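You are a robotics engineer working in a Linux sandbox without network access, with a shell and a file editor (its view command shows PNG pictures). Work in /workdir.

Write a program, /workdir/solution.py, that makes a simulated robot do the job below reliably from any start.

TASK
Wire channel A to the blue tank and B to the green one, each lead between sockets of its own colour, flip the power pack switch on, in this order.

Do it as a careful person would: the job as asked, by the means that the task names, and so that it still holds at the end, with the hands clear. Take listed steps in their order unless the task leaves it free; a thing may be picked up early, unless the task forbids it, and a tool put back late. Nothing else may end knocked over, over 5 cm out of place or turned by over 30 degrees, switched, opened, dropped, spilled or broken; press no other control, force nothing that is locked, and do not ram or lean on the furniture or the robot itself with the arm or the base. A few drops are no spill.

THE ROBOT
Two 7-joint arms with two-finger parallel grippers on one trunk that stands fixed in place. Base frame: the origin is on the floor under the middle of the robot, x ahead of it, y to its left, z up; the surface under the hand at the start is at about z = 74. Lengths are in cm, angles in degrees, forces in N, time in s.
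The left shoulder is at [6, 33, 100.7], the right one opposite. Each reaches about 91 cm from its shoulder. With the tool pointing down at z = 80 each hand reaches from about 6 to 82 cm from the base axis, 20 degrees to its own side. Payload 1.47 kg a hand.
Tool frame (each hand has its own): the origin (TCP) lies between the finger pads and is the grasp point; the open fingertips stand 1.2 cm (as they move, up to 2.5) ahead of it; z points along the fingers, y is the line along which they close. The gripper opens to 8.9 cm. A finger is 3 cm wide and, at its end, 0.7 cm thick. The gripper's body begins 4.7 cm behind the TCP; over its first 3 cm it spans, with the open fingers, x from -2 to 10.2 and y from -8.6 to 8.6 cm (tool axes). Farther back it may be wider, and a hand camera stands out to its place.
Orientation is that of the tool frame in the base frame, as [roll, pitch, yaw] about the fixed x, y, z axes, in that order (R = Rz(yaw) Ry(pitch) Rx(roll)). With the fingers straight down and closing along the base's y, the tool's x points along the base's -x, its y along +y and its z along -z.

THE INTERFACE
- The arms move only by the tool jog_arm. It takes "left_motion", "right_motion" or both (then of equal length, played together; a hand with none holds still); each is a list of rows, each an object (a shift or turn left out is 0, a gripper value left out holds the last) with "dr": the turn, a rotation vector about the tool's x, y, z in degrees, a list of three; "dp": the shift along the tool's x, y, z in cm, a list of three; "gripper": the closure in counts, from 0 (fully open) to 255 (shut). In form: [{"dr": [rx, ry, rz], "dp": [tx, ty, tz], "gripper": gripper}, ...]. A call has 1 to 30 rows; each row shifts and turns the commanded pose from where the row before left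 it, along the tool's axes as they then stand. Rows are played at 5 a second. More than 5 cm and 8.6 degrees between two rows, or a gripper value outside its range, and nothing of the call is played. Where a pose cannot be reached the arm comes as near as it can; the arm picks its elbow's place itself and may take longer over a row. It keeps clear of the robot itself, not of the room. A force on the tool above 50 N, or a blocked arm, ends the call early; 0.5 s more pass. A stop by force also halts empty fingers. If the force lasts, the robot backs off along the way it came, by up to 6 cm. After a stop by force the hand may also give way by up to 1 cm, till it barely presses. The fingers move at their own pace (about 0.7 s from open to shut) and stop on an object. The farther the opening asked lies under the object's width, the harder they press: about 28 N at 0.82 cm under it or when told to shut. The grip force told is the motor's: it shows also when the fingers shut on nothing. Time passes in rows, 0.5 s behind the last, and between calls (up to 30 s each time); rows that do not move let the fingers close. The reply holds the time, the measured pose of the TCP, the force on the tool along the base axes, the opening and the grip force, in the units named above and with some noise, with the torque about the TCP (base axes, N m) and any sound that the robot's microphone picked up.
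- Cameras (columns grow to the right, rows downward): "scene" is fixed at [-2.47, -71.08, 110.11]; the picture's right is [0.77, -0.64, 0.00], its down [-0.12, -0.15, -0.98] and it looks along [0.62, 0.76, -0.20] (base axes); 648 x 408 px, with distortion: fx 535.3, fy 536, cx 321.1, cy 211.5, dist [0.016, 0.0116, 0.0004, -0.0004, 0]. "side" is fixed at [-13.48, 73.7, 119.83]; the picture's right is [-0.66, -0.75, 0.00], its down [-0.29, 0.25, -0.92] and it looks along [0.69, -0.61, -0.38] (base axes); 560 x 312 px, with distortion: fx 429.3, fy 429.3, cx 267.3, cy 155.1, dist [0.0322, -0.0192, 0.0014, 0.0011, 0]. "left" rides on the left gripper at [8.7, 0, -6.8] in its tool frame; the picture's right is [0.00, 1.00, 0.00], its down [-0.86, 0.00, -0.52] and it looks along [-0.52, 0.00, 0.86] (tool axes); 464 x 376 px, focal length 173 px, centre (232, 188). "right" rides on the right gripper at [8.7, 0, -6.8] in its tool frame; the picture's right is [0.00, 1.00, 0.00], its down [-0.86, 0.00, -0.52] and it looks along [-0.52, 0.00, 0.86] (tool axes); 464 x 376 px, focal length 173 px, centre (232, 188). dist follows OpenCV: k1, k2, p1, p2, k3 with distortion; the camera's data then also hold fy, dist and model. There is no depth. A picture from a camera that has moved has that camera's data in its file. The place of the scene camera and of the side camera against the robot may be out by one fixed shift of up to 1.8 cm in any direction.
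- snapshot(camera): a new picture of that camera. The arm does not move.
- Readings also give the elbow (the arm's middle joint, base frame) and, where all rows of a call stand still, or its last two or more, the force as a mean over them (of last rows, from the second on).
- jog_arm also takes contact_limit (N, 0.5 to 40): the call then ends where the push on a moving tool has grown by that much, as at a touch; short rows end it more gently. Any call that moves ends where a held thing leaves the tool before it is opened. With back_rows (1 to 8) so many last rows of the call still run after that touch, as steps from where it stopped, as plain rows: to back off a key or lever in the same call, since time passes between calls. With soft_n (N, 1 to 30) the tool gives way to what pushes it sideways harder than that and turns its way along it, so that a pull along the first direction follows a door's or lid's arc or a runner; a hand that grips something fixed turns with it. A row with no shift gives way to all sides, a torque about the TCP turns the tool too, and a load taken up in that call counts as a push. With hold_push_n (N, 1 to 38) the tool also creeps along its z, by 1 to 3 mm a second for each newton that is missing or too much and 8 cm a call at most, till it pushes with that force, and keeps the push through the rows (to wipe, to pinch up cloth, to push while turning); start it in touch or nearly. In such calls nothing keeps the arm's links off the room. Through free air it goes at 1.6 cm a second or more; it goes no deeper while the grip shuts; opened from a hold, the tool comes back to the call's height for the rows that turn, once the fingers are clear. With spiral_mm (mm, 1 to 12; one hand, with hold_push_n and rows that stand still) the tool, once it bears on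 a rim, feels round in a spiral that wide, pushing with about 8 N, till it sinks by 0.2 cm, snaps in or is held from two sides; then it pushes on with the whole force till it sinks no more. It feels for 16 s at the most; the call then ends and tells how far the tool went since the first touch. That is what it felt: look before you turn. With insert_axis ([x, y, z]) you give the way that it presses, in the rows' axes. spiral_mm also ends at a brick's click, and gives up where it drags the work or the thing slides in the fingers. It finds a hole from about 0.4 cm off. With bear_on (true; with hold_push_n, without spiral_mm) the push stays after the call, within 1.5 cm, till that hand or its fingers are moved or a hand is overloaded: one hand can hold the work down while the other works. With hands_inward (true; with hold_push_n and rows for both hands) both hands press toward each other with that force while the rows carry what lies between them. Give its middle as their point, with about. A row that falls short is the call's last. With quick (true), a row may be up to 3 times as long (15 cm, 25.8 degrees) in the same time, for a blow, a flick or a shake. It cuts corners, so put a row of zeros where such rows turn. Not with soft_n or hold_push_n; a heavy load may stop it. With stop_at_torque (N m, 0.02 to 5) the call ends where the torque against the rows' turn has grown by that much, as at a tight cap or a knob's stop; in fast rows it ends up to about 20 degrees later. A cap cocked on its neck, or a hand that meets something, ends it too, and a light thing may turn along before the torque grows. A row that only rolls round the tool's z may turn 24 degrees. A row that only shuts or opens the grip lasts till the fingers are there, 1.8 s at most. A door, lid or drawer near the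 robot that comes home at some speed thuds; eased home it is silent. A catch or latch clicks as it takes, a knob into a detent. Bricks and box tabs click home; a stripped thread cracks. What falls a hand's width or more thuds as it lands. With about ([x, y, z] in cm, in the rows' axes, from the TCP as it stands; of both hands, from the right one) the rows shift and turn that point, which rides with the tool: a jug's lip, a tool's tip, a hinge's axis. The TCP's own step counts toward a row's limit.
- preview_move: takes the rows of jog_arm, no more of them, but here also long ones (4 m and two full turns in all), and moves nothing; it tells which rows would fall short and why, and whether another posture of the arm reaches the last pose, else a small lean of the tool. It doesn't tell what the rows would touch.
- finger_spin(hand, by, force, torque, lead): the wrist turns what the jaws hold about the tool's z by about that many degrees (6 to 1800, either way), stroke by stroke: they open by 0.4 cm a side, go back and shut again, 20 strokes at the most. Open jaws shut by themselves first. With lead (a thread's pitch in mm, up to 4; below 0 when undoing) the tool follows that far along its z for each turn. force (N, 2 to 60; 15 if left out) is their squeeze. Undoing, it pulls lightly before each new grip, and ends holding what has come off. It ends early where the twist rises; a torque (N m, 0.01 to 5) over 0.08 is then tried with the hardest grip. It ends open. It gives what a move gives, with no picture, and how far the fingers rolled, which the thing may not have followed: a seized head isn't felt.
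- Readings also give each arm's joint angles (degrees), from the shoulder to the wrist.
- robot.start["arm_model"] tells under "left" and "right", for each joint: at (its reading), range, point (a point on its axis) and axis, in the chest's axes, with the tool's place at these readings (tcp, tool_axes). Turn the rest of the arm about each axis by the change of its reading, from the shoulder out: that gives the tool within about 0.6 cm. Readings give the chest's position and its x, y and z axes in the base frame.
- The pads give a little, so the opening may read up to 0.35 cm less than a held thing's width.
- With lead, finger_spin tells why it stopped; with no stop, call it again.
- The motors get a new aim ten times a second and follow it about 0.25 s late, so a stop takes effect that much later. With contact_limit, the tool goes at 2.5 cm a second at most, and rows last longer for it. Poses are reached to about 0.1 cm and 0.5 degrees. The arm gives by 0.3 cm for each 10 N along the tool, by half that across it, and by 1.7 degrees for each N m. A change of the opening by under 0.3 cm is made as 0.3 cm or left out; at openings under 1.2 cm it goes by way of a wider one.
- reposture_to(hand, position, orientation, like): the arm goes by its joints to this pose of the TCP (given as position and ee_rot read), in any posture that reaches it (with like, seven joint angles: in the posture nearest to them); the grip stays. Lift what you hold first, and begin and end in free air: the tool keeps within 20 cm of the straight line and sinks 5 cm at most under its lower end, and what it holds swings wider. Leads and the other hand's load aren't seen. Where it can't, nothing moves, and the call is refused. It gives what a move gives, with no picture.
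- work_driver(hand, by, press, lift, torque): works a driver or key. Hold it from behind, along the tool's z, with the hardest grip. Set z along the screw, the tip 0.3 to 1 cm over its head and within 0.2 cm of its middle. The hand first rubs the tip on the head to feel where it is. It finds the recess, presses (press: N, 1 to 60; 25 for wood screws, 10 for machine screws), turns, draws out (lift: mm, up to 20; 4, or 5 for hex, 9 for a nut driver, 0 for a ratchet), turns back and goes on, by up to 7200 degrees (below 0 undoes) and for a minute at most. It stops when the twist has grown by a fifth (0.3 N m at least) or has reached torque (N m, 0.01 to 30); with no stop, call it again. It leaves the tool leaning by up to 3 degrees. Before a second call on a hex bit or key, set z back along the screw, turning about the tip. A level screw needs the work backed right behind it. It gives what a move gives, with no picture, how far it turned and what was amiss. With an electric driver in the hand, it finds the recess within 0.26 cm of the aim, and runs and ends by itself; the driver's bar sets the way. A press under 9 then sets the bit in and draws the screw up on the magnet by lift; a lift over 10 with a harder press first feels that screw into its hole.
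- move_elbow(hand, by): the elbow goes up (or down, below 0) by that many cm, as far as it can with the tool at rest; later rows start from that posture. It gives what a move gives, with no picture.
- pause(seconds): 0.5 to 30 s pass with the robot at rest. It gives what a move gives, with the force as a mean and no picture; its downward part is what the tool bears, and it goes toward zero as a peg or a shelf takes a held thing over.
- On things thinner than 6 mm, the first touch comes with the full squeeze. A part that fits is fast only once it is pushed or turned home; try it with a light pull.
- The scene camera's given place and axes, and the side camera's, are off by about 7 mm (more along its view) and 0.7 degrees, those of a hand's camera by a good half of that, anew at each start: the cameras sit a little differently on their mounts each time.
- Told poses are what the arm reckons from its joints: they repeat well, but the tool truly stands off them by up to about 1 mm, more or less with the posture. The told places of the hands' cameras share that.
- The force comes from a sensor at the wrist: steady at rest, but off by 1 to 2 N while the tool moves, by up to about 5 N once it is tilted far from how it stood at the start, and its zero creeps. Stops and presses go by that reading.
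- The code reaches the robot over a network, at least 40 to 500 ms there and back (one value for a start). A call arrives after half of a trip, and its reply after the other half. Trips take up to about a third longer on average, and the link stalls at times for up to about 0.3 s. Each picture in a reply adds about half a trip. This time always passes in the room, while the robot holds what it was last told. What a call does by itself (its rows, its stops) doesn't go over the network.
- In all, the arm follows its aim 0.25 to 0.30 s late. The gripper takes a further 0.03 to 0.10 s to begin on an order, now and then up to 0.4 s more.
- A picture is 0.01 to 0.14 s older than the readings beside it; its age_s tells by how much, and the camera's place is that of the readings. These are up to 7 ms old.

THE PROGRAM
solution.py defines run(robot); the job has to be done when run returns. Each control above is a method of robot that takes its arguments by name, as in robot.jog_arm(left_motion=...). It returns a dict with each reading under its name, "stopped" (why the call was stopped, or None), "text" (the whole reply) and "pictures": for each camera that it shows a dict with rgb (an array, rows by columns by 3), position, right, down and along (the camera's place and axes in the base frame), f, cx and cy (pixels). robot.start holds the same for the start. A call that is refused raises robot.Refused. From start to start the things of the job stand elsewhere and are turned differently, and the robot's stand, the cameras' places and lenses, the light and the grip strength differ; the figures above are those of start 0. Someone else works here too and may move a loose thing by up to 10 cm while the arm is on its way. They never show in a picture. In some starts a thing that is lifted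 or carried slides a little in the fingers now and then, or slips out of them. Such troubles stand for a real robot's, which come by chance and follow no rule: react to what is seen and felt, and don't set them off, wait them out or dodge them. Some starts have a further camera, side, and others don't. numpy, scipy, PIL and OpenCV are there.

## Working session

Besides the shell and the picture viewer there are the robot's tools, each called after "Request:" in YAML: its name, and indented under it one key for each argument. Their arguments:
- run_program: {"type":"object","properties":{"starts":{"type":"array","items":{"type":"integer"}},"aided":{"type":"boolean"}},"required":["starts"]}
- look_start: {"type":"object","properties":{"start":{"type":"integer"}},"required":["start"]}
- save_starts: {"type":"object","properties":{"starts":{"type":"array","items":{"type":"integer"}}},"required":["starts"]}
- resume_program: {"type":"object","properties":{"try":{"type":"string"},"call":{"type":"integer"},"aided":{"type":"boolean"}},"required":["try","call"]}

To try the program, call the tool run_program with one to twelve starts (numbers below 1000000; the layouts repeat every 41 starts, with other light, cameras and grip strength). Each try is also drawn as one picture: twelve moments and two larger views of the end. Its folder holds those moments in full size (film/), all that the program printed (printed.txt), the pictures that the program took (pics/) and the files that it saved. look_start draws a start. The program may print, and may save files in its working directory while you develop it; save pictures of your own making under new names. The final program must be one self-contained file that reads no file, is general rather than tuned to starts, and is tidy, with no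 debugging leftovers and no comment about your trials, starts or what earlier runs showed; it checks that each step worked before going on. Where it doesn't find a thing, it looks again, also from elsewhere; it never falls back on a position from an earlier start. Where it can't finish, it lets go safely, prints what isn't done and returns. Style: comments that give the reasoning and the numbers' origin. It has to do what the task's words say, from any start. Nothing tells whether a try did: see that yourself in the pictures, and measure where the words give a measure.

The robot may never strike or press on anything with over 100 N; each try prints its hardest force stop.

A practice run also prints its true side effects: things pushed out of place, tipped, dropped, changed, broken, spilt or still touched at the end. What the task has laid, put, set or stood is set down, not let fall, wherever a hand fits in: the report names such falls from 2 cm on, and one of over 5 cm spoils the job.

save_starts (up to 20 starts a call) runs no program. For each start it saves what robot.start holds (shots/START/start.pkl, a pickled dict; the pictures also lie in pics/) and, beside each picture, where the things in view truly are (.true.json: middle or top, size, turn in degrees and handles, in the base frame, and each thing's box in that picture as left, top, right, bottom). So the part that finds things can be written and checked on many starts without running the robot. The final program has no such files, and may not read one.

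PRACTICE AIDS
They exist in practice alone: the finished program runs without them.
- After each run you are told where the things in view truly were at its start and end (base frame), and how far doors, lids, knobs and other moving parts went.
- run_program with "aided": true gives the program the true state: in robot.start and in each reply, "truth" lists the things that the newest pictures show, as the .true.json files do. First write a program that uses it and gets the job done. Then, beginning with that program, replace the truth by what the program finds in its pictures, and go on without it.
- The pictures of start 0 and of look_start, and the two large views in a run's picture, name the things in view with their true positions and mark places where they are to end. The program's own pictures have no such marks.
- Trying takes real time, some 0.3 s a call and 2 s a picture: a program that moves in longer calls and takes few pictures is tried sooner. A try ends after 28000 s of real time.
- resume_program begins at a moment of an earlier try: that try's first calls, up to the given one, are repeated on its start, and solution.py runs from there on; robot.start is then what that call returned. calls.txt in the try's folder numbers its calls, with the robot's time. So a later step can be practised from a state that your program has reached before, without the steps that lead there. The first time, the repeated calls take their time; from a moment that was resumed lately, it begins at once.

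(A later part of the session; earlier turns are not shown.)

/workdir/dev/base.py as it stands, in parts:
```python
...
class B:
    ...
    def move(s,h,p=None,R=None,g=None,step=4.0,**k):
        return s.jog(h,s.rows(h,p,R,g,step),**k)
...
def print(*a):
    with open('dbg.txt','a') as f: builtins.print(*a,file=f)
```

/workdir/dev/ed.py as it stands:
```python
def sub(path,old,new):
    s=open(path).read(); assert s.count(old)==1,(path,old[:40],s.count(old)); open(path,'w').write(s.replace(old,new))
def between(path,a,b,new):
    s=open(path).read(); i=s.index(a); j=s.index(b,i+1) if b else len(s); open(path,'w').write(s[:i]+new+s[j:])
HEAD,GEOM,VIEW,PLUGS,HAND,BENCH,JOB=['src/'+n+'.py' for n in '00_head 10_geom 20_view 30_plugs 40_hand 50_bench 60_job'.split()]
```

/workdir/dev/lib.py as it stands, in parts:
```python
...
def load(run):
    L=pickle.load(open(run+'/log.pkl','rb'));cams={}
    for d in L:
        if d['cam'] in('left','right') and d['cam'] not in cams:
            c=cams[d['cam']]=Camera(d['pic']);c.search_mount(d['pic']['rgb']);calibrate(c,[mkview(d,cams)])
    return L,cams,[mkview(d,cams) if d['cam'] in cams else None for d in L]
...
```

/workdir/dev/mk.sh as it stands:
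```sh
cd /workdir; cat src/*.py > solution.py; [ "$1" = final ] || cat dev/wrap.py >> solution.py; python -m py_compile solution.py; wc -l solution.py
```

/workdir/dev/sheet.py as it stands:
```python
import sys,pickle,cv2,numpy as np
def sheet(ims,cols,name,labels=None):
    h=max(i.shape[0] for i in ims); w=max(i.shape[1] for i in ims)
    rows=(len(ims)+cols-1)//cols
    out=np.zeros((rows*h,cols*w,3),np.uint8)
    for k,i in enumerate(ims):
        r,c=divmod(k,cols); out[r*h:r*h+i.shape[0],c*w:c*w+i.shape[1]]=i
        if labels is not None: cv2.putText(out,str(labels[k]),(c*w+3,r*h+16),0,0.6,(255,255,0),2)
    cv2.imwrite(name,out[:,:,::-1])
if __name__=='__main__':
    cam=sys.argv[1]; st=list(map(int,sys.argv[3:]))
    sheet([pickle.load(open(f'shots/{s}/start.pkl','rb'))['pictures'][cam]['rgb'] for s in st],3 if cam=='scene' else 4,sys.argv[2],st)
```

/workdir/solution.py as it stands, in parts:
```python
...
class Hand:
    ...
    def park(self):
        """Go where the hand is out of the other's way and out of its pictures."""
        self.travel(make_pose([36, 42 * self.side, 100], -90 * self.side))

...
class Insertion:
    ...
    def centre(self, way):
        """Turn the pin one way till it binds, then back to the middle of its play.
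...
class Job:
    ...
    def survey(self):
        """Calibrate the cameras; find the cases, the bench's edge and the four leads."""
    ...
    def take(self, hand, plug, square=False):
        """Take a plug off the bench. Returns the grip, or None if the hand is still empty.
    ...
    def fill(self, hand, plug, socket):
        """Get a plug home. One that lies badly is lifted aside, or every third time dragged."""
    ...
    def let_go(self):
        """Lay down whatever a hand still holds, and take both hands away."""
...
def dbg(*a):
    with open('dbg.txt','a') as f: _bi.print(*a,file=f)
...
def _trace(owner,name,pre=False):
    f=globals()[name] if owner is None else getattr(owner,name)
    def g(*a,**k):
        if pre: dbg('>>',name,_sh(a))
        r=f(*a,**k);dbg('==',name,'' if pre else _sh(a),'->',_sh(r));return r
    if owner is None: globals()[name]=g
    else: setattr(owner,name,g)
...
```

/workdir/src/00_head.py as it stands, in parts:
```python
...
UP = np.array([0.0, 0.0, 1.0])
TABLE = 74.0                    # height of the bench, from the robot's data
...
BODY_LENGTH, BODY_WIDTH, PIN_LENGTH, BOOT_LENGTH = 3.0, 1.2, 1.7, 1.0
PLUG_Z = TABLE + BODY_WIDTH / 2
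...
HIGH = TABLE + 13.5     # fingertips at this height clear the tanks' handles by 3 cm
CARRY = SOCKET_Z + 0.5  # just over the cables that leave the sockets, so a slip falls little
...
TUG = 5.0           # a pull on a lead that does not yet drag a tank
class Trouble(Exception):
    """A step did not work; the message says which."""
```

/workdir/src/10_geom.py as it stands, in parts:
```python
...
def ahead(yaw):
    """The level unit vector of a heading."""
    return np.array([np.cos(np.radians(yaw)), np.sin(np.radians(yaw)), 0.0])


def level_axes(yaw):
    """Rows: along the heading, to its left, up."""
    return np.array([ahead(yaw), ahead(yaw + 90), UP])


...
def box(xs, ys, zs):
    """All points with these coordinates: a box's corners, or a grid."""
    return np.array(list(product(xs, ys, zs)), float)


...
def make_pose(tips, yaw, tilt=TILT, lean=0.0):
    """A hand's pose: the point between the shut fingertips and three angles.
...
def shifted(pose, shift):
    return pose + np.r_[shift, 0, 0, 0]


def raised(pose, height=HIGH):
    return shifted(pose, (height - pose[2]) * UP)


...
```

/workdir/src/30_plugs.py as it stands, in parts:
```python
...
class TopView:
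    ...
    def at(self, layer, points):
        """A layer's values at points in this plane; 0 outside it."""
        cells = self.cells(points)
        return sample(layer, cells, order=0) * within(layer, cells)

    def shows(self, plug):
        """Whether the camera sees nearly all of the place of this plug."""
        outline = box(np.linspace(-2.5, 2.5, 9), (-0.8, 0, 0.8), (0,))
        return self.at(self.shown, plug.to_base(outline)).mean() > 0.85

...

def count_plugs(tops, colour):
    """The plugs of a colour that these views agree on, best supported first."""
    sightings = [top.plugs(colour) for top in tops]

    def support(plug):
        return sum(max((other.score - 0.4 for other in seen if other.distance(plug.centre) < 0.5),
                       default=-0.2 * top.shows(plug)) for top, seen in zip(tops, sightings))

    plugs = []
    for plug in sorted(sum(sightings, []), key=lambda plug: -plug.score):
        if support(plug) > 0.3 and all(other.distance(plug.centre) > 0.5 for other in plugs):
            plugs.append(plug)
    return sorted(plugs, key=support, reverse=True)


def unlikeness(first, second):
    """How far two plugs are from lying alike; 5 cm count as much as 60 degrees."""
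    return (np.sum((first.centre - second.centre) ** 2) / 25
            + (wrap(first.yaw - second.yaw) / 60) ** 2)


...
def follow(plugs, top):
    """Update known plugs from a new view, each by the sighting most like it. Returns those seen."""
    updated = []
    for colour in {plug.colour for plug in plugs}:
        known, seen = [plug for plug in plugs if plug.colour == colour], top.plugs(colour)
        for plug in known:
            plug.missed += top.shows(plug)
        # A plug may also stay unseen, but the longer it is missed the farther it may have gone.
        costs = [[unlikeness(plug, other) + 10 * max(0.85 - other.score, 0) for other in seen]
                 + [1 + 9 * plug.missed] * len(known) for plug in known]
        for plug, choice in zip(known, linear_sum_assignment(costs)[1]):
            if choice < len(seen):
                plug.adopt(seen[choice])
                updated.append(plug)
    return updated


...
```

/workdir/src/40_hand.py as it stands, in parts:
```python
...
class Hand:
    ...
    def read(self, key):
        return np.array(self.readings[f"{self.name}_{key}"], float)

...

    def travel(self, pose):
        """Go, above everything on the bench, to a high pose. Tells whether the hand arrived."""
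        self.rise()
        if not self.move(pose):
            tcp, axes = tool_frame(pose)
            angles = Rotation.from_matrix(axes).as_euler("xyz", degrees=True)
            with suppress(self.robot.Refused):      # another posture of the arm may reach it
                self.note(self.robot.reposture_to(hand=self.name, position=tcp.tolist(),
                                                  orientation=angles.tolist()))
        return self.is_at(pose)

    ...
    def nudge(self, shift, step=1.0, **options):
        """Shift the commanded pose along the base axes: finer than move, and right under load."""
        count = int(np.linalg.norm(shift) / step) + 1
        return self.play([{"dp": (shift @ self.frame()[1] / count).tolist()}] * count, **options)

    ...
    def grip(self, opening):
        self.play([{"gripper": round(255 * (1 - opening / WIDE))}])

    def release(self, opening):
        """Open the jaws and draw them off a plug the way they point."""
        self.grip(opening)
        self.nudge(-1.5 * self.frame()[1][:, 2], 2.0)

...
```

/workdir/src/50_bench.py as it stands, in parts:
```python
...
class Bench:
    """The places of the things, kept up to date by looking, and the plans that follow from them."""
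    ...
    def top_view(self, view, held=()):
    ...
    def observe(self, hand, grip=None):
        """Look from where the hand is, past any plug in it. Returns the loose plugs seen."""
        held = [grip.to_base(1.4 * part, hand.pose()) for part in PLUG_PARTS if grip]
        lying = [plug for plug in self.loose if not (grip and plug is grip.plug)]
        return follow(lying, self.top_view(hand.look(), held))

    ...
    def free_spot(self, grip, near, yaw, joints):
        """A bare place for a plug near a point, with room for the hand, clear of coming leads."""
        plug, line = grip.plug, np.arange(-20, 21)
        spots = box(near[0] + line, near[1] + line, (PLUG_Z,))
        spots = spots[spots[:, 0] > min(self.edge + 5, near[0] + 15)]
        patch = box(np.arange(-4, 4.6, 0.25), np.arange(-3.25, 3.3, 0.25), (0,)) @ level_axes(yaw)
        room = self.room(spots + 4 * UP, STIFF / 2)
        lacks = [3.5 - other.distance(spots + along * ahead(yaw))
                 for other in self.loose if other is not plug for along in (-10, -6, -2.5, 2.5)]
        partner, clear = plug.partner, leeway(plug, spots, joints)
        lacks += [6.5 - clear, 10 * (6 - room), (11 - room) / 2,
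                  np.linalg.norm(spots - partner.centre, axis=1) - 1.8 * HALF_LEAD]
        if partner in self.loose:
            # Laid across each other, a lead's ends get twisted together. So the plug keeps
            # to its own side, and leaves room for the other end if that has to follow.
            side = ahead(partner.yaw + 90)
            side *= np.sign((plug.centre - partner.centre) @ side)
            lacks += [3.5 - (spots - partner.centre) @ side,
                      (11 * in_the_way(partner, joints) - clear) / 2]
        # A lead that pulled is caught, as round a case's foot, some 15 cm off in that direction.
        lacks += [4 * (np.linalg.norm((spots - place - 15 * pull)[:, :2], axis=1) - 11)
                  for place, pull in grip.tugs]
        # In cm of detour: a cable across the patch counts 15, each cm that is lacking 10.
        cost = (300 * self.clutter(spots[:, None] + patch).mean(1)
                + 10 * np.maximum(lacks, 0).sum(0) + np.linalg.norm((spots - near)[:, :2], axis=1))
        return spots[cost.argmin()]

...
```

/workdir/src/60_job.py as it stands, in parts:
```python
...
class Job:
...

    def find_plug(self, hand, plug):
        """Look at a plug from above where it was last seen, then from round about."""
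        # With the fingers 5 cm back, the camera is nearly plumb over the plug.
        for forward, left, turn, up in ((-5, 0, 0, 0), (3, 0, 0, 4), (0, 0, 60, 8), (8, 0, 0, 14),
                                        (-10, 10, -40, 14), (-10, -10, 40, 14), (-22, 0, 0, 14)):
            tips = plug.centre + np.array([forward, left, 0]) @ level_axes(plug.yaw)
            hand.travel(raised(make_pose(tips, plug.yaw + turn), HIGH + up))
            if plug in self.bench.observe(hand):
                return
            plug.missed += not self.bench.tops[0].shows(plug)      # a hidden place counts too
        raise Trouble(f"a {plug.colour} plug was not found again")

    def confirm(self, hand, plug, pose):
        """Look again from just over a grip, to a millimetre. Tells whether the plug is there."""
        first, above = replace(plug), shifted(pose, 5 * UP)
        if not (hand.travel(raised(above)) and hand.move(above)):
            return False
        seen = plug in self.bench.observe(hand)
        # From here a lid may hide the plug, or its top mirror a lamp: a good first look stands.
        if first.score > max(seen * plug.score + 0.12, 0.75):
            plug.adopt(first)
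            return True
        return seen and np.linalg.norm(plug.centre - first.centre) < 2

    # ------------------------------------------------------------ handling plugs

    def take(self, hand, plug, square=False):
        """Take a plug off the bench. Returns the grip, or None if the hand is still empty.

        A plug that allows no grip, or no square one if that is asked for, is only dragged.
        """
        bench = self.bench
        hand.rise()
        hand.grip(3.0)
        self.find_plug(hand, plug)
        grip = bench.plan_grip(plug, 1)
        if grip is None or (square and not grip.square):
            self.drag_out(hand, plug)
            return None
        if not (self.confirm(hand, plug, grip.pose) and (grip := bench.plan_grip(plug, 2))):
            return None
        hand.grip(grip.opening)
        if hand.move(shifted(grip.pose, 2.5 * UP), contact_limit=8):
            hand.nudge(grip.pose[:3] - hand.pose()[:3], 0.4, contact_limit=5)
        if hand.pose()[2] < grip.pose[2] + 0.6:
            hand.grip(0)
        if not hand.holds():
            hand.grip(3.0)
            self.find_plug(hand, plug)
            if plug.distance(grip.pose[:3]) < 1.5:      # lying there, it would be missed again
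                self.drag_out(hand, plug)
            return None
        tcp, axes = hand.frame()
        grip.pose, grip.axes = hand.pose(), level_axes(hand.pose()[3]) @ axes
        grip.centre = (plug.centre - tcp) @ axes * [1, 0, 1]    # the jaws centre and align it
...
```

View /workdir/view/a.png

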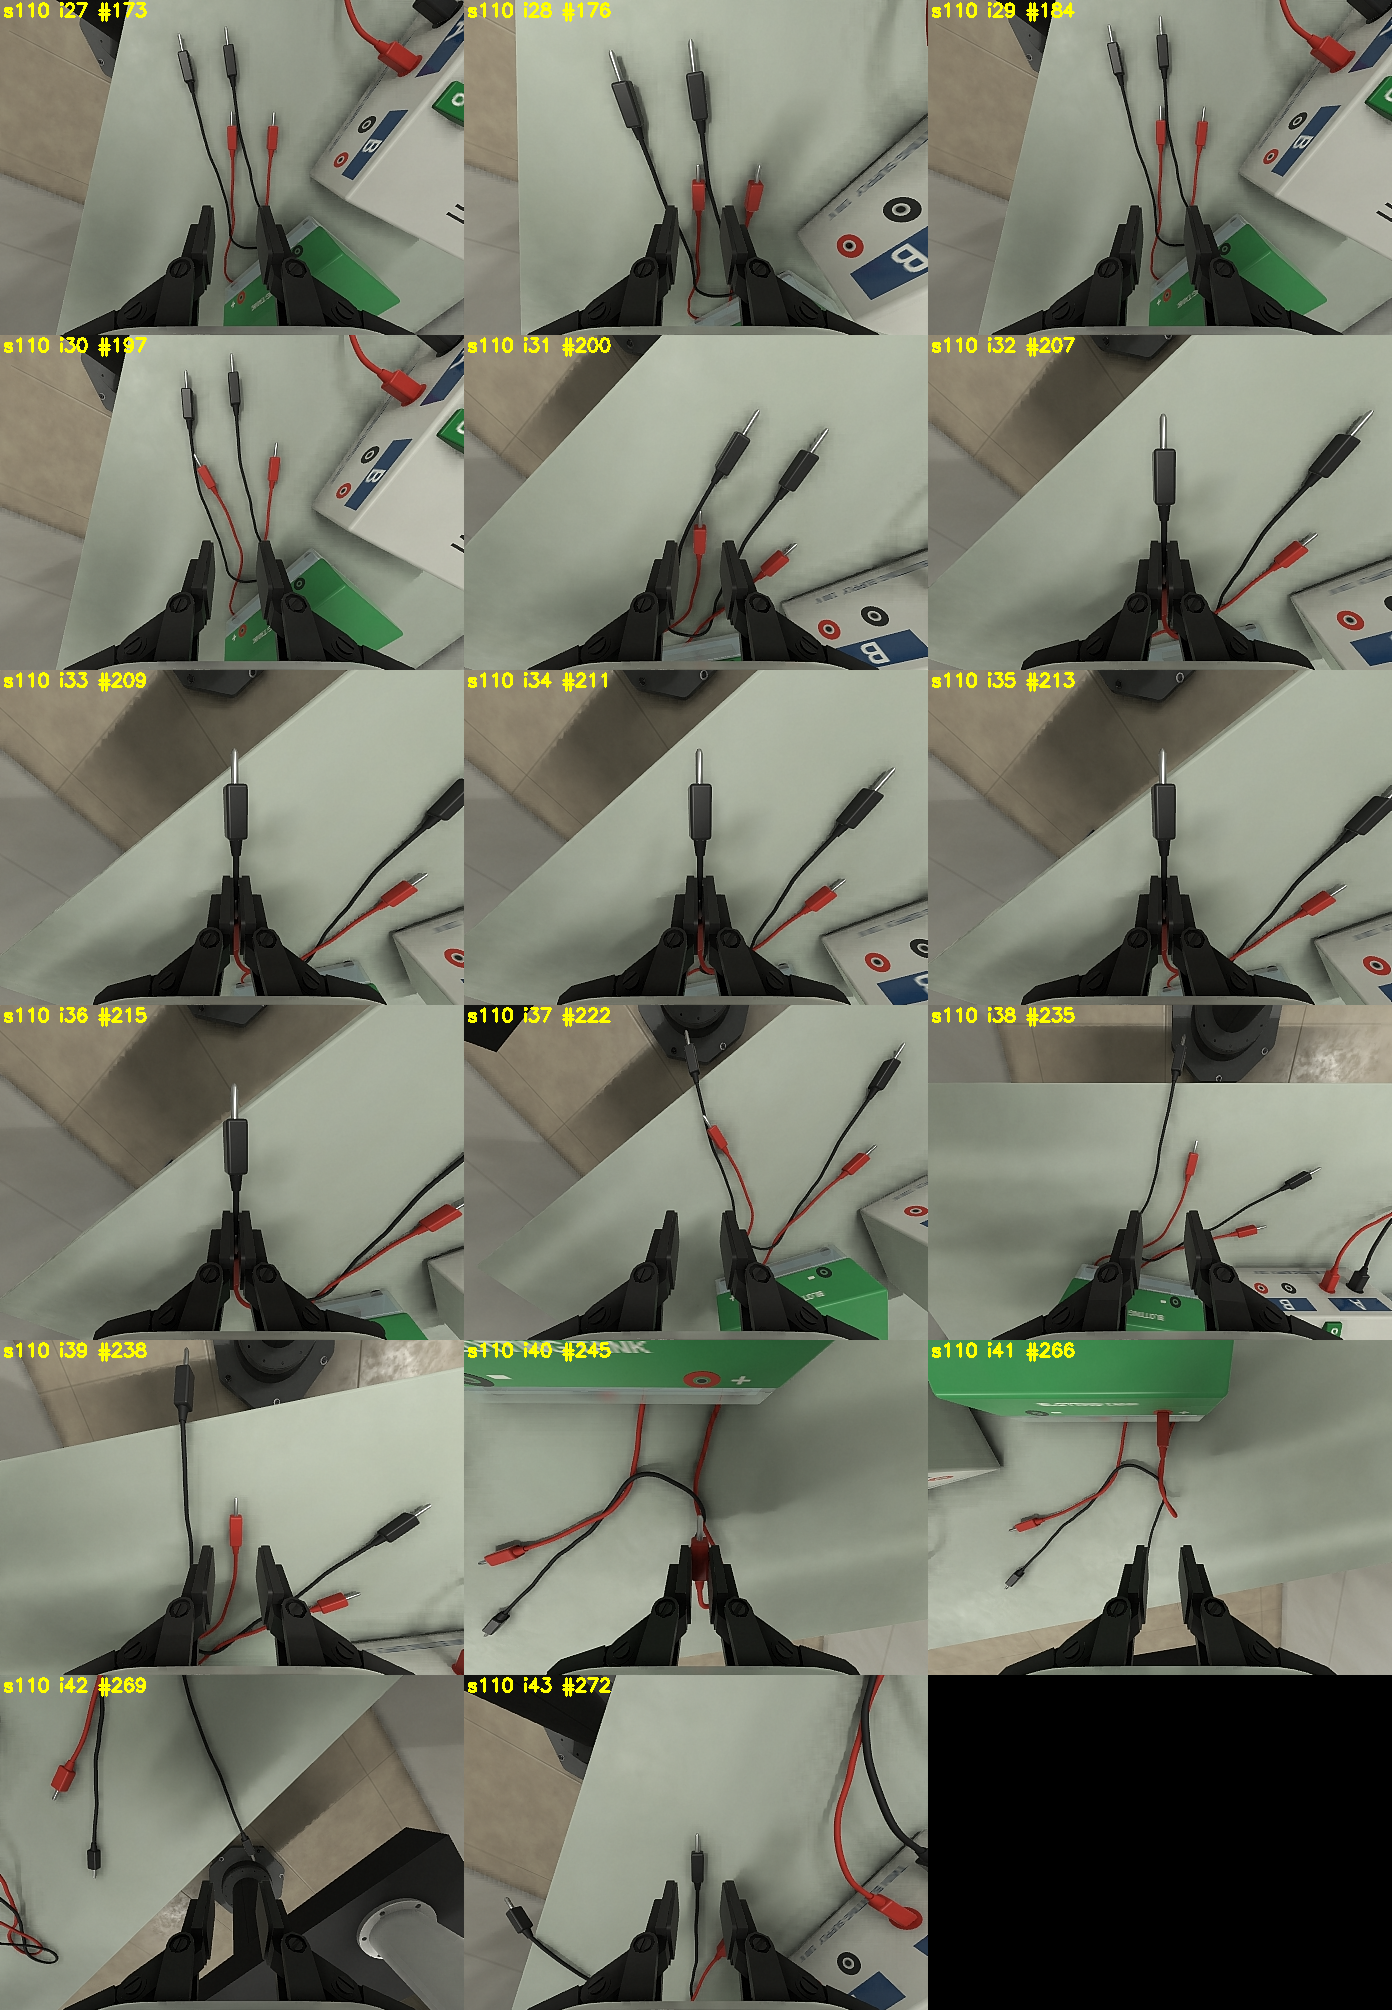

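```bash
cd /workdir && cp -r src /tmp/src_044 && python - <<'E'
exec(open('dev/ed.py').read()); INS='src/55_insert.py'
sub(PLUGS,'''        costs = [[unlikeness(plug, other) + 10 * max(0.85 - other.score, 0) for other in seen]
                 + [1 + 9 * plug.missed] * len(known) for plug in known]
''','''        costs = np.array([[unlikeness(plug, new) + 10 * max(0.85 - new.score, 0) for new in seen]
                          + [1.0 + 9 * plug.missed] * len(known) for plug in known])
        costs[costs < 0.5] -= 1000      # one that lies where it lay is not taken for a lost one
''')
sub(PLUGS,'''def count_plugs(''','''def find_overhang(tops, colour, edge):
    """A pose for gripping a cable of a colour where it runs out to the bench's edge, or None."""
    spots, yaws = box((edge + 3.5,), np.arange(-50, 50, 0.1), (0,)), range(120, 241, 5)
    pieces = np.array([spots[:, None] + np.outer(np.linspace(-2.5, 2.5, 21), ahead(yaw))
                       for yaw in yaws])
    cover = np.max([top.at(top.cables * top.paint[colour][..., 0], pieces).mean(-1)
                    for top in tops], axis=0)
    turn, spot = np.unravel_index(cover.argmax(), cover.shape)
    # The fingertips must reach under the middle of a cable that is 0.4 cm thick.
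    return make_pose(spots[spot] + (TABLE + 0.1) * UP, yaws[turn], 0) if cover.max() > 0.5 else None


def count_plugs(''')
between(JOB,'''    def find_plug(''','''    def confirm(''','''    def find_plug(self, hand, plug):
        """Look at a plug from above where it was last seen, then from round about."""
        for _ in range(3):
            # With the fingers 5 cm back, the camera is nearly plumb over the plug.
            for forward, left, turn, up in ((-5, 0, 0, 0), (3, 0, 0, 4), (0, 0, 60, 8), (8, 0, 0, 14),
                                            (-10, 10, -40, 14), (-10, -10, 40, 14), (-22, 0, 0, 14)):
                tips = plug.centre + np.array([forward, left, 0]) @ level_axes(plug.yaw)
                hand.travel(raised(make_pose(tips, plug.yaw + turn), HIGH + up))
                if plug in self.bench.observe(hand):
                    return
                plug.missed += not self.bench.tops[0].shows(plug)      # a hidden place counts too
            if not self.haul_in(hand, plug):
                break
        raise Trouble(f"a {plug.colour} plug was not found again")

    def haul_in(self, hand, plug):
        """Draw in a cable that runs over the bench's edge, in case this lost plug hangs on it."""
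        bench = self.bench
        pose = find_overhang(bench.tops[:7], plug.colour, bench.edge)
        if pose is not None and hand.travel(raised(shifted(pose, -5 * ahead(pose[3])))):
            bench.observe(hand)
            pose = find_overhang(bench.tops[:1], plug.colour, bench.edge)
        if pose is None or not hand.travel(raised(pose)):
            return False
        if hand.move(shifted(pose, 2.5 * UP), contact_limit=8):
            hand.nudge(pose[:3] - hand.pose()[:3], 0.4, contact_limit=5)
        hand.grip(0)
        # Drawn upward, the plug rides over the edge instead of hooking under it.
        inward = shifted(pose, -12 * ahead(pose[3]))
        hand.move(raised(pose, CARRY), raised(inward, CARRY), raised(inward, PLUG_Z),
                  contact_limit=TUG)
        hand.release(3.0)
        plug.centre, plug.yaw = np.r_[pose[:2], PLUG_Z], pose[3]
        return True

''')
sub(JOB,'''        if hand.move(shifted(grip.pose, 2.5 * UP), contact_limit=8):
            hand.nudge(grip.pose[:3] - hand.pose()[:3], 0.4, contact_limit=5)
        if hand.pose()[2] < grip.pose[2] + 0.6:
            hand.grip(0)
''','''        if hand.lower(grip.pose):
            hand.grip(0)
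            if hand.read("opening") > BODY_WIDTH + 0.15:    # a cable lies alongside: shut over it
                hand.grip(grip.opening)
                hand.nudge(0.3 * UP)
                hand.grip(0)
''')
sub(JOB,'''        if hand.move(shifted(pose, 2.5 * UP), contact_limit=8):
            hand.nudge(pose[:3] - hand.pose()[:3], 0.4, contact_limit=5)
        hand.grip(0)
''','''        if hand.lower(pose):
            hand.grip(0)
''')
sub(HAND,'''    def travel(self''','''    def lower(self, pose):
        """Go down to a grip, gently for the last 2.5 cm. Tells whether the hand got near enough."""
        if self.move(shifted(pose, 2.5 * UP), contact_limit=8):
            self.nudge(pose[:3] - self.pose()[:3], 0.4, contact_limit=5)
        return self.pose()[2] < pose[2] + 0.6       # a fingertip may rest on a cable

    def travel(self''')
sub(BENCH,'''        if partner in self.loose:
''','''        if not grip.square:     # the jaws may also hold another lead, which sticks out ahead
            lacks += [(self.edge + 10 - spots[:, 0]) / 4]
        if partner in self.loose:
''')
E
sh dev/mk.sh; awk 'length>100 {print FILENAME": "FNR": "$0}' src/*.py; cat dev/det.py | head -40; cat dev/faults.py | head -50
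```

```text
1657 solution.py
src/60_job.py: 72:             for forward, left, turn, up in ((-5, 0, 0, 0), (3, 0, 0, 4), (0, 0, 60, 8), (8, 0, 0, 14),
src/60_job.py: 73:                                             (-10, 10, -40, 14), (-10, -10, 40, 14), (-22, 0, 0, 14)):
exec(open('/workdir/dev/lib.py').read())
from multiprocessing import Pool
cv2.setNumThreads(1)
def one(run):
    L,cams,V=load(run);b=Bench();out=[]
    b.edge=float([l.split()[-1] for l in open(run+'/dbg.txt') if l.startswith('== find_edge') and 'None' not in l][0])
    for i,(d,v) in enumerate(zip(L,V)):
        tr=d.get('truth') or []
        for c in b.cases:
            try: p=trueplace(c.name,tr)
            except KeyError: p=None
            if p is not None: c.place=p
        if d['tag']!='observe' or any(c.place is None for c in b.cases): continue
        P=[t for t in tr if 'plug' in t['name']]
        for c in b.cases:
            for s in c.sockets:
                if any(np.linalg.norm(t['centre']-s.seated().centre)<1.5 for t in P): s.plug=1
        top=b.top_view(v)
        for col in('red','black'):
            T=[np.array(c) for c in {tuple(t['centre']) for t in P if t['name'].startswith(col)}];F=top.plugs(col)
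            for t in T:
                if t[2]<76 and all(top.shows(Plug(col,t+.7*ahead(y),y)) for y in range(0,360,45)):
                    f=[p for p in F if np.linalg.norm((p.centre-t)[:2])<1.3]
                    out.append(('hit' if f else 'miss',run[5:],i,col,round(f[0].score,2) if f else 0,round(np.linalg.norm(t-v.eye())),np.linalg.norm((f[0].to_base([.35,0,0])-t)[:2]) if f else 0))
            for p in F:
                if all(np.linalg.norm((p.centre-t)[:2])>1.3 for t in T): out.append(('false',run[5:],i,col,round(p.score,2),round(np.linalg.norm(p.centre-v.eye()))))
    return out
if __name__=='__main__':
    runs=sorted(sum((glob.glob('runs/'+a+'*') for a in sys.argv[1:]),[]))
    R=sum(Pool(2).map(one,runs),[])
    H=[r[4] for r in R if r[0]=='hit'];print(len(H),np.percentile(H,[1,5,25,50]))
    E=[r for r in R if r[0]=='hit' and r[5]<24];print('err',np.percentile([r[6] for r in E],[50,90,99]),['%s:%d%s/%.2f'%(r[1].replace('_start','s'),r[2],r[3][0],r[6]) for r in E if r[6]>.6][:30])
    for k in('miss','false'):
        X=[r for r in R if r[0]==k];print(k,len(X),' '.join('%s:%d%s/%.2f/%d'%(r[1].replace('_start','s'),r[2],r[3][0],r[4],r[5]) for r in X[:70]))

_survey=Job.survey
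def survey(s):
    _survey(s);b=s.bench
    if abs(b.pack.place[1]+5.6)<1: Job.carry=_carry;return
    rng=np.random.default_rng(int(b.pack.place[0]*10))
    b.tanks[0].place+=[9,0,0];b.tanks[1].place+=np.r_[9*ahead(rng.uniform(0,360))[:2],10]
    for c in s.leads.values():
        for lead in c:
            d=rng.uniform(6,10)*ahead(rng.uniform(0,360));dbg('FAULT lead',_sh(lead),d)
            for p in lead:p.centre=p.centre+d
Job.survey=survey
_carry=Job.carry;_nc=[0]
def carry(s,hand,grip,goal):
    _nc[0]+=1
    if _nc[0] in(5,10,15):
        r=s.bench.plan_route(grip,hand.pose(),goal);a=r[0].copy();g=goal.copy();g[3]=hand.within_wrist(g[3])
        hand.move(a,a+(g-a)*{5:.5,10:1,15:.8}[_nc[0]],contact_limit=5);hand.grip(3);hand.grip(0);dbg('FAULT drop');return False
    return _carry(s,hand,grip,goal)
Job.carry=carry
```

```bash
cd /workdir && python - <<'E'
exec(open('dev/ed.py').read()); INS='src/55_insert.py'
between(PLUGS,'def find_overhang(','def count_plugs(','''def find_overhang(tops, colour, edge):
    """A pose for gripping a cable of a colour where it runs out to the bench's edge, or None."""
    # The fingertips must reach under the middle of a cable that is 0.4 cm thick.
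    spots = box((edge + 3.5, edge + 6), np.arange(-50, 50, 0.1), (TABLE + 0.1,))
    yaws = range(120, 241, 5)
    pieces = np.array([spots[:, None] + np.outer(np.linspace(-2.5, 2.5, 21), ahead(yaw))
                       for yaw in yaws])
    cover = np.max([top.at(top.cables * top.paint[colour][..., 0], pieces).mean(-1)
                    for top in tops], axis=0)
    turn, spot = np.unravel_index((cover / (spots[:, 0] - edge)).argmax(), cover.shape)
    return make_pose(spots[spot], yaws[turn], 0) if cover[turn, spot] > 0.4 else None


''')
between(JOB,'''        for _ in range(3):
            # With the fingers 5 cm back''','''                tips = plug.centre +''','''        # With the fingers 5 cm back, the camera is nearly plumb over the plug.
        looks = ((-5, 0, 0, 0), (3, 0, 0, 4), (0, 0, 60, 8), (8, 0, 0, 14),
                 (-10, 10, -40, 14), (-10, -10, 40, 14), (-22, 0, 0, 14))
        for _ in range(4):
            for forward, left, turn, up in looks:
''')
between(JOB,'''        inward = shifted(pose, -12''','''        hand.release(3.0)
        plug.centre''','''        lifted = raised(pose, CARRY)
        hand.move(lifted, shifted(lifted, -10 * ahead(pose[3])), contact_limit=TUG)
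        hand.move(raised(hand.pose(), PLUG_Z), contact_limit=TUG)
''')
E
sh dev/mk.sh; cat dev/lib.py | head -40; cat > /tmp/oh.py <<'E'
exec(open('/workdir/dev/lib.py').read())
import time
L,cams,V=load('runs/044_start110');b=Bench();b.edge=36.5
b.pack.place=np.array([65.,-5,0]);b.tanks[0].place=np.array([71.,18,11]);b.tanks[1].place=np.array([66.7,-30.8,-13.7])
for i in [0,1,27,37,38,39,41,42,43]+list(range(len(V)-7,len(V))):
    top=b.top_view(V[i]);t=time.time()
    print(i,[find_overhang([top],c,b.edge) for c in('black','red')],round(time.time()-t,2))
E
python /tmp/oh.py
```

```text
1659 solution.py
import glob,pickle,json,time,sys,os
exec(''.join(open(f).read() for f in sorted(glob.glob('/workdir/src/*.py'))))
sys.path.insert(0,'/workdir/dev')
from sheet import sheet
np.set_printoptions(precision=2,suppress=True,linewidth=200)
def mkview(d,cams):
    h=d['cam'];return View(cams[h],d['pic']['rgb'],np.array(d[h+'_position']),Rotation.from_euler('xyz',d[h+'_ee_rot'],degrees=True).as_matrix(),d[h+'_opening'])
def load(run):
    L=pickle.load(open(run+'/log.pkl','rb'));cams={}
    for d in L:
        if d['cam'] in('left','right') and d['cam'] not in cams:
            c=cams[d['cam']]=Camera(d['pic']);c.search_mount(d['pic']['rgb']);calibrate(c,[mkview(d,cams)])
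    return L,cams,[mkview(d,cams) if d['cam'] in cams else None for d in L]
def mkcases():
    C=[Case('blue',(12.2,21.4,9.4)),Case('pack',(18,21,9.2)),Case('green',(12.2,21.4,9.4))]
    for c in C[::2]: c.sockets=[Socket(c,c.name,'black',6),Socket(c,c.name,'red',-6)]
    c=C[1];c.sockets=[Socket(c,n,k,l) for n,k,l in(('A','black',7.1),('A','red',2.9),('B','black',-2.9),('B','red',-7.1))]
    return C
def trueplace(name,tr):
    T={t['name']:t for t in tr}
    if name=='pack':
        t=T['power pack switch'];yaw=np.degrees(np.arctan2(-t['axis'][0],t['axis'][1]));return np.r_[(t['centre']-2.3*ahead(yaw))[:2],yaw]
    t=T.get(name+' blotting tank')
    return np.r_[(t['centre']-6.1*ahead(t['yaw']+90))[:2],t['yaw']+90] if t else None
def trueplugs(tr):
    ends=[np.array(q) for t in tr if 'corners' in t for q in t['corners']];out=[]
    for t in tr:
        if 'plug' in t['name'] and ends:
            c=np.array(t['centre']);e=min(ends,key=lambda q:abs(np.linalg.norm(q-c)-2.65));u=(c-e)/np.linalg.norm(c-e)
            ok=abs(np.linalg.norm(c-e)-2.65)<0.2
            out.append(Plug(t['name'].split()[0],c-0.35*u*ok,np.degrees(np.arctan2(u[1],u[0])) if ok else np.nan))
    return out
0 [None, None] 0.13
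1 [None, None] 0.12
27 [None, None] 0.13
37 [array([ 40. , -27. ,  74.1, 160. ,   0. ,   0. ]), None] 0.13
38 [array([ 40. , -26.5,  74.1, 165. ,   0. ,   0. ]), None] 0.14
39 [array([ 40. , -26.4,  74.1, 165. ,   0. ,   0. ]), None] 0.14
41 [None, None] 0.15
42 [array([ 40. , -27. ,  74.1, 155. ,   0. ,   0. ]), None] 0.15
43 [array([ 40. , -27. ,  74.1, 145. ,   0. ,   0. ]), None] 0.13
50 [array([ 40. , -28.6,  74.1, 140. ,   0. ,   0. ]), None] 0.15
51 [array([ 40. , -28.8,  74.1, 140. ,   0. ,   0. ]), None] 0.16
52 [array([ 40. , -28.2,  74.1, 140. ,   0. ,   0. ]), None] 0.15
53 [array([ 40. , -28.7,  74.1, 140. ,   0. ,   0. ]), None] 0.13
54 [array([ 40. , -28.5,  74.1, 140. ,   0. ,   0. ]), None] 0.13
55 [array([ 40. , -28.2,  74.1, 140. ,   0. ,   0. ]), None] 0.12
56 [array([ 40. , -28.3,  74.1, 140. ,   0. ,   0. ]), None] 0.14
```

```bash
cd /workdir && python - <<'E'
exec(open('dev/ed.py').read())
sub(PLUGS,'''    turn, spot = np.unravel_index((cover / (spots[:, 0] - edge)).argmax(), cover.shape)
    return make_pose(spots[spot], yaws[turn], 0) if cover[turn, spot] > 0.4 else None
''','''    merit = (cover > 0.4) * cover / (spots[:, 0] - edge)
    turn, spot = np.unravel_index(merit.argmax(), merit.shape)
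    return make_pose(spots[spot], yaws[turn], 0) if merit.any() else None
''')
E
cat > dev/xedge.py <<'E'

_trace(Job,'haul_in',True);_trace(None,'find_overhang')
def _x(robot):
    job=Job(robot); job.survey(); b=job.bench
    L,R=job.hands; L.park()
    k=int(abs(b.pack.place[1]-np.array([-5.6,-0.6,4.7,10])).argmin())
    colour,over,yaw=[('black',0.5,170),('red',4,150),('black',9,180),('red',-1,160)][k]
    near,far=job.leads[colour][1]
    try:
        for _ in range(4):
            g=job.take(R,near)
            if g: break
        pose=make_pose([b.edge-over,near.centre[1]-12,CARRY],yaw)
        dbg('FAULT',k,R.move(raised(R.pose(),CARRY),pose,raised(pose,g.pose[2]+.1),contact_limit=5))
        near.centre=np.r_[R.pose()[:2],PLUG_Z];near.yaw=yaw
        R.release(3.0)
        job.fill(R,near,[s for s in b.tanks[1].sockets if s.colour==colour][0])
        print('ok')
    except Trouble as t: print(t)
    job.let_go()
_run=_x
E
sh dev/mk.sh; cat dev/xedge.py >> solution.py
```

```text
1660 solution.py
```

Request:
run_program:
  starts: [92,60,95,68]
  aided: true

```text
start 92: the program ran to its end; ended at 114 s after 49 calls; force stops 0; side effects: bl black lead1 a on the floor; bl black lead1 b does not stay where it was left; picture: runs/045_start92/film.png
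truly, at the start (base frame, cm): red lead middle [36.9, 26.0, 74.2]; red plug middle [37.2, 10.1, 74.6], turned 102.0 degrees; red plug middle [42.2, 11.0, 74.6], turned 103.0 degrees; black lead middle [48.0, 13.1, 74.2]; black plug middle [43.4, -2.1, 74.6], turned 86.0 degrees; black plug middle [48.3, -2.8, 74.6], turned 80.0 degrees; black lead middle [31.5, -25.5, 73.4]; black plug middle [36.0, -10.3, 74.6], turned -48.0 degrees; black plug middle [40.5, -12.5, 74.6], turned -20.0 degrees; red lead middle [44.8, -30.2, 74.2]; red plug middle [48.5, -14.8, 74.6], turned 73.0 degrees; red plug middle [53.1, -16.7, 74.6], turned 67.0 degrees; power pack switch middle [62.8, -5.4, 83.4], turned to -12.0 degrees (shut -12.0, open 12.0); blue blotting tank middle [64.8, 21.7, 79.3], turned -79.0 degrees
truly, at the end (base frame, cm): red lead middle [36.9, 26.0, 74.2]; red plug middle [37.2, 10.1, 74.6], turned 102.0 degrees; red plug middle [42.2, 11.0, 74.6], turned 103.0 degrees; black lead middle [48.0, 13.1, 74.2]; black plug middle [43.4, -2.1, 74.6], turned 86.0 degrees; black plug middle [48.3, -2.8, 74.6], turned 80.0 degrees; black lead middle [37.1, -10.4, 1.1]; black plug middle [28.3, -28.5, 0.6], turned 0.0 degrees; black plug middle [20.6, -0.7, 5.3], turned 171.0 degrees; red lead middle [44.8, -30.2, 74.2]; red plug middle [48.5, -14.8, 74.6], turned 73.0 degrees; red plug middle [53.1, -16.7, 74.6], turned 67.0 degrees; power pack switch middle [62.8, -5.4, 83.4], turned to -12.0 degrees (shut -12.0, open 12.0); blue blotting tank middle [64.8, 21.7, 79.3], turned -79.0 degrees
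truly, parts that move: power pack switch turns from -12 (shut) to 12 (open) degrees: -12 at the start, -12 to -12 on the way, -12 at the end
a black plug was not found again

start 60: the program ran to its end; ended at 210 s after 91 calls; force stops 0; side effects: none; picture: runs/045_start60/film.png
truly, at the start (base frame, cm): red lead middle [36.6, 17.5, 74.2]; red plug middle [34.9, 1.7, 74.6], turned 94.0 degrees; red plug middle [39.9, 2.0, 74.6], turned 96.0 degrees; black lead middle [58.4, 16.5, 74.2]; black plug middle [48.7, 4.0, 74.6], turned 65.0 degrees; black plug middle [53.0, 1.6, 74.6], turned 59.0 degrees; black lead middle [38.9, -26.7, 74.3]; black plug middle [37.0, -10.7, 74.6], turned 93.0 degrees; black plug middle [41.6, -11.3, 74.6], turned -64.0 degrees; red lead middle [45.3, -22.9, 74.3]; red plug middle [48.0, -7.3, 74.6], turned 28.0 degrees; red plug middle [52.9, -8.9, 74.6], turned 88.0 degrees; power pack switch middle [69.9, -0.4, 83.4], turned to -12.0 degrees (shut -12.0, open 12.0)
truly, at the end (base frame, cm): red lead middle [36.6, 17.5, 74.2]; red plug middle [34.9, 1.7, 74.6], turned 94.0 degrees; red plug middle [39.9, 2.0, 74.6], turned 96.0 degrees; black lead middle [58.4, 16.5, 74.2]; black plug middle [48.7, 4.0, 74.6], turned 65.0 degrees; black plug middle [53.0, 1.6, 74.6], turned 59.0 degrees; black lead middle [44.6, -32.2, 74.3]; black plug middle [38.1, -17.4, 74.6], turned 105.0 degrees; black plug middle [41.4, -17.4, 74.6], turned 97.0 degrees; red lead middle [47.4, -32.8, 75.2]; red plug middle [33.4, -22.6, 74.6], turned -89.0 degrees; red plug middle [56.0, -29.8, 78.8], turned 23.0 degrees; power pack switch middle [69.9, -0.4, 83.4], turned to -12.0 degrees (shut -12.0, open 12.0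); green blotting tank middle [64.7, -26.3, 79.3], turned -108.0 degrees; blue blotting tank middle [65.1, 25.4, 79.3], turned -79.0 degrees
truly, parts that move: power pack switch turns from -12 (shut) to 12 (open) degrees: -12 at the start, -12 to -12 on the way, -12 at the end
ok

start 95: the program ran to its end; ended at 119 s after 49 calls; force stops 0; side effects: bl black lead1 a on the floor; bl black lead1 b on the floor; picture: runs/045_start95/film.png
truly, at the start (base frame, cm): red lead middle [47.3, 32.1, 74.2]; red plug middle [36.7, 20.2, 74.6], turned 59.0 degrees; red plug middle [40.9, 17.5, 74.6], turned 60.0 degrees; black lead middle [62.6, 19.4, 78.4]; black plug middle [53.8, 8.3, 74.6], turned -170.0 degrees; black plug middle [58.2, 6.0, 74.6], turned 37.0 degrees; black lead middle [38.7, -20.7, 74.2]; black plug middle [39.0, -4.8, 74.6], turned 87.0 degrees; black plug middle [43.9, -5.7, 74.6], turned 74.0 degrees; red lead middle [55.5, -24.9, 74.2]; red plug middle [54.4, -9.1, 74.6], turned 90.0 degrees; red plug middle [59.3, -9.5, 74.6], turned 85.0 degrees; power pack switch middle [67.7, 4.7, 83.4], turned to -12.0 degrees (shut -12.0, open 12.0)
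truly, at the end (base frame, cm): red lead middle [47.3, 32.1, 74.2]; red plug middle [36.7, 20.2, 74.6], turned 59.0 degrees; red plug middle [40.9, 17.5, 74.6], turned 60.0 degrees; black lead middle [62.6, 19.4, 78.4]; black plug middle [53.8, 8.3, 74.6], turned -170.0 degrees; black plug middle [58.2, 6.0, 74.6], turned 37.0 degrees; black lead middle [38.2, -16.8, 0.4]; black plug middle [23.1, -12.2, 0.6], turned 10.0 degrees; black plug middle [22.3, -24.1, 0.6], turned 30.0 degrees; red lead middle [55.5, -24.9, 74.2]; red plug middle [54.4, -9.1, 74.6], turned 90.0 degrees; red plug middle [59.3, -9.5, 74.6], turned 85.0 degrees; power pack switch middle [67.7, 4.7, 83.4], turned to -12.0 degrees (shut -12.0, open 12.0); blue blotting tank middle [69.2, 31.9, 79.3], turned -78.0 degrees
truly, parts that move: power pack switch turns from -12 (shut) to 12 (open) degrees: -12 at the start, -12 to -12 on the way, -12 at the end
a black plug was not found again

start 68: the program ran to its end; ended at 190 s after 91 calls; force stops 0; side effects: none; picture: runs/045_start68/film.png
truly, at the start (base frame, cm): red lead middle [31.9, 27.6, 73.4]; red plug middle [38.9, 13.5, 74.6], turned -118.0 degrees; red plug middle [43.0, 16.4, 74.6], turned 145.0 degrees; black lead middle [54.5, 41.3, 74.2]; black plug middle [50.9, 25.8, 74.6], turned 90.0 degrees; black plug middle [55.9, 25.5, 74.6], turned 84.0 degrees; black lead middle [45.9, -15.0, 74.3]; black plug middle [37.4, -1.5, 74.6], turned -177.0 degrees; black plug middle [42.0, 0.4, 74.6], turned 146.0 degrees; red lead middle [43.9, -18.1, 74.4]; red plug middle [48.9, -2.7, 74.6], turned -118.0 degrees; red plug middle [53.5, -6.0, 74.6], turned -114.0 degrees; power pack switch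 middle [63.3, 10.1, 83.4], turned to -12.0 degrees (shut -12.0, open 12.0)
truly, at the end (base frame, cm): red lead middle [40.9, -6.7, 75.2]; red plug middle [59.1, -19.3, 78.8], turned -113.0 degrees; red plug middle [45.2, 15.8, 74.6], turned -124.0 degrees; black lead middle [54.5, 41.3, 74.2]; black plug middle [50.9, 25.8, 74.6], turned 90.0 degrees; black plug middle [55.9, 25.5, 74.6], turned 84.0 degrees; black lead middle [46.0, -14.9, 74.3]; black plug middle [37.4, -1.5, 74.6], turned 159.0 degrees; black plug middle [42.0, 0.4, 74.6], turned 168.0 degrees; red lead middle [45.8, -23.6, 74.3]; red plug middle [31.7, -13.7, 74.6], turned -22.0 degrees; red plug middle [52.9, -6.9, 74.6], turned -98.0 degrees; power pack switch middle [63.3, 10.1, 83.4], turned to -12.0 degrees (shut -12.0, open 12.0); blue blotting tank middle [69.2, 36.9, 79.3], turned -82.0 degrees
truly, parts that move: power pack switch turns from -12 (shut) to 12 (open) degrees: -12 at the start, -12 to -12 on the way, -12 at the end
ok
```

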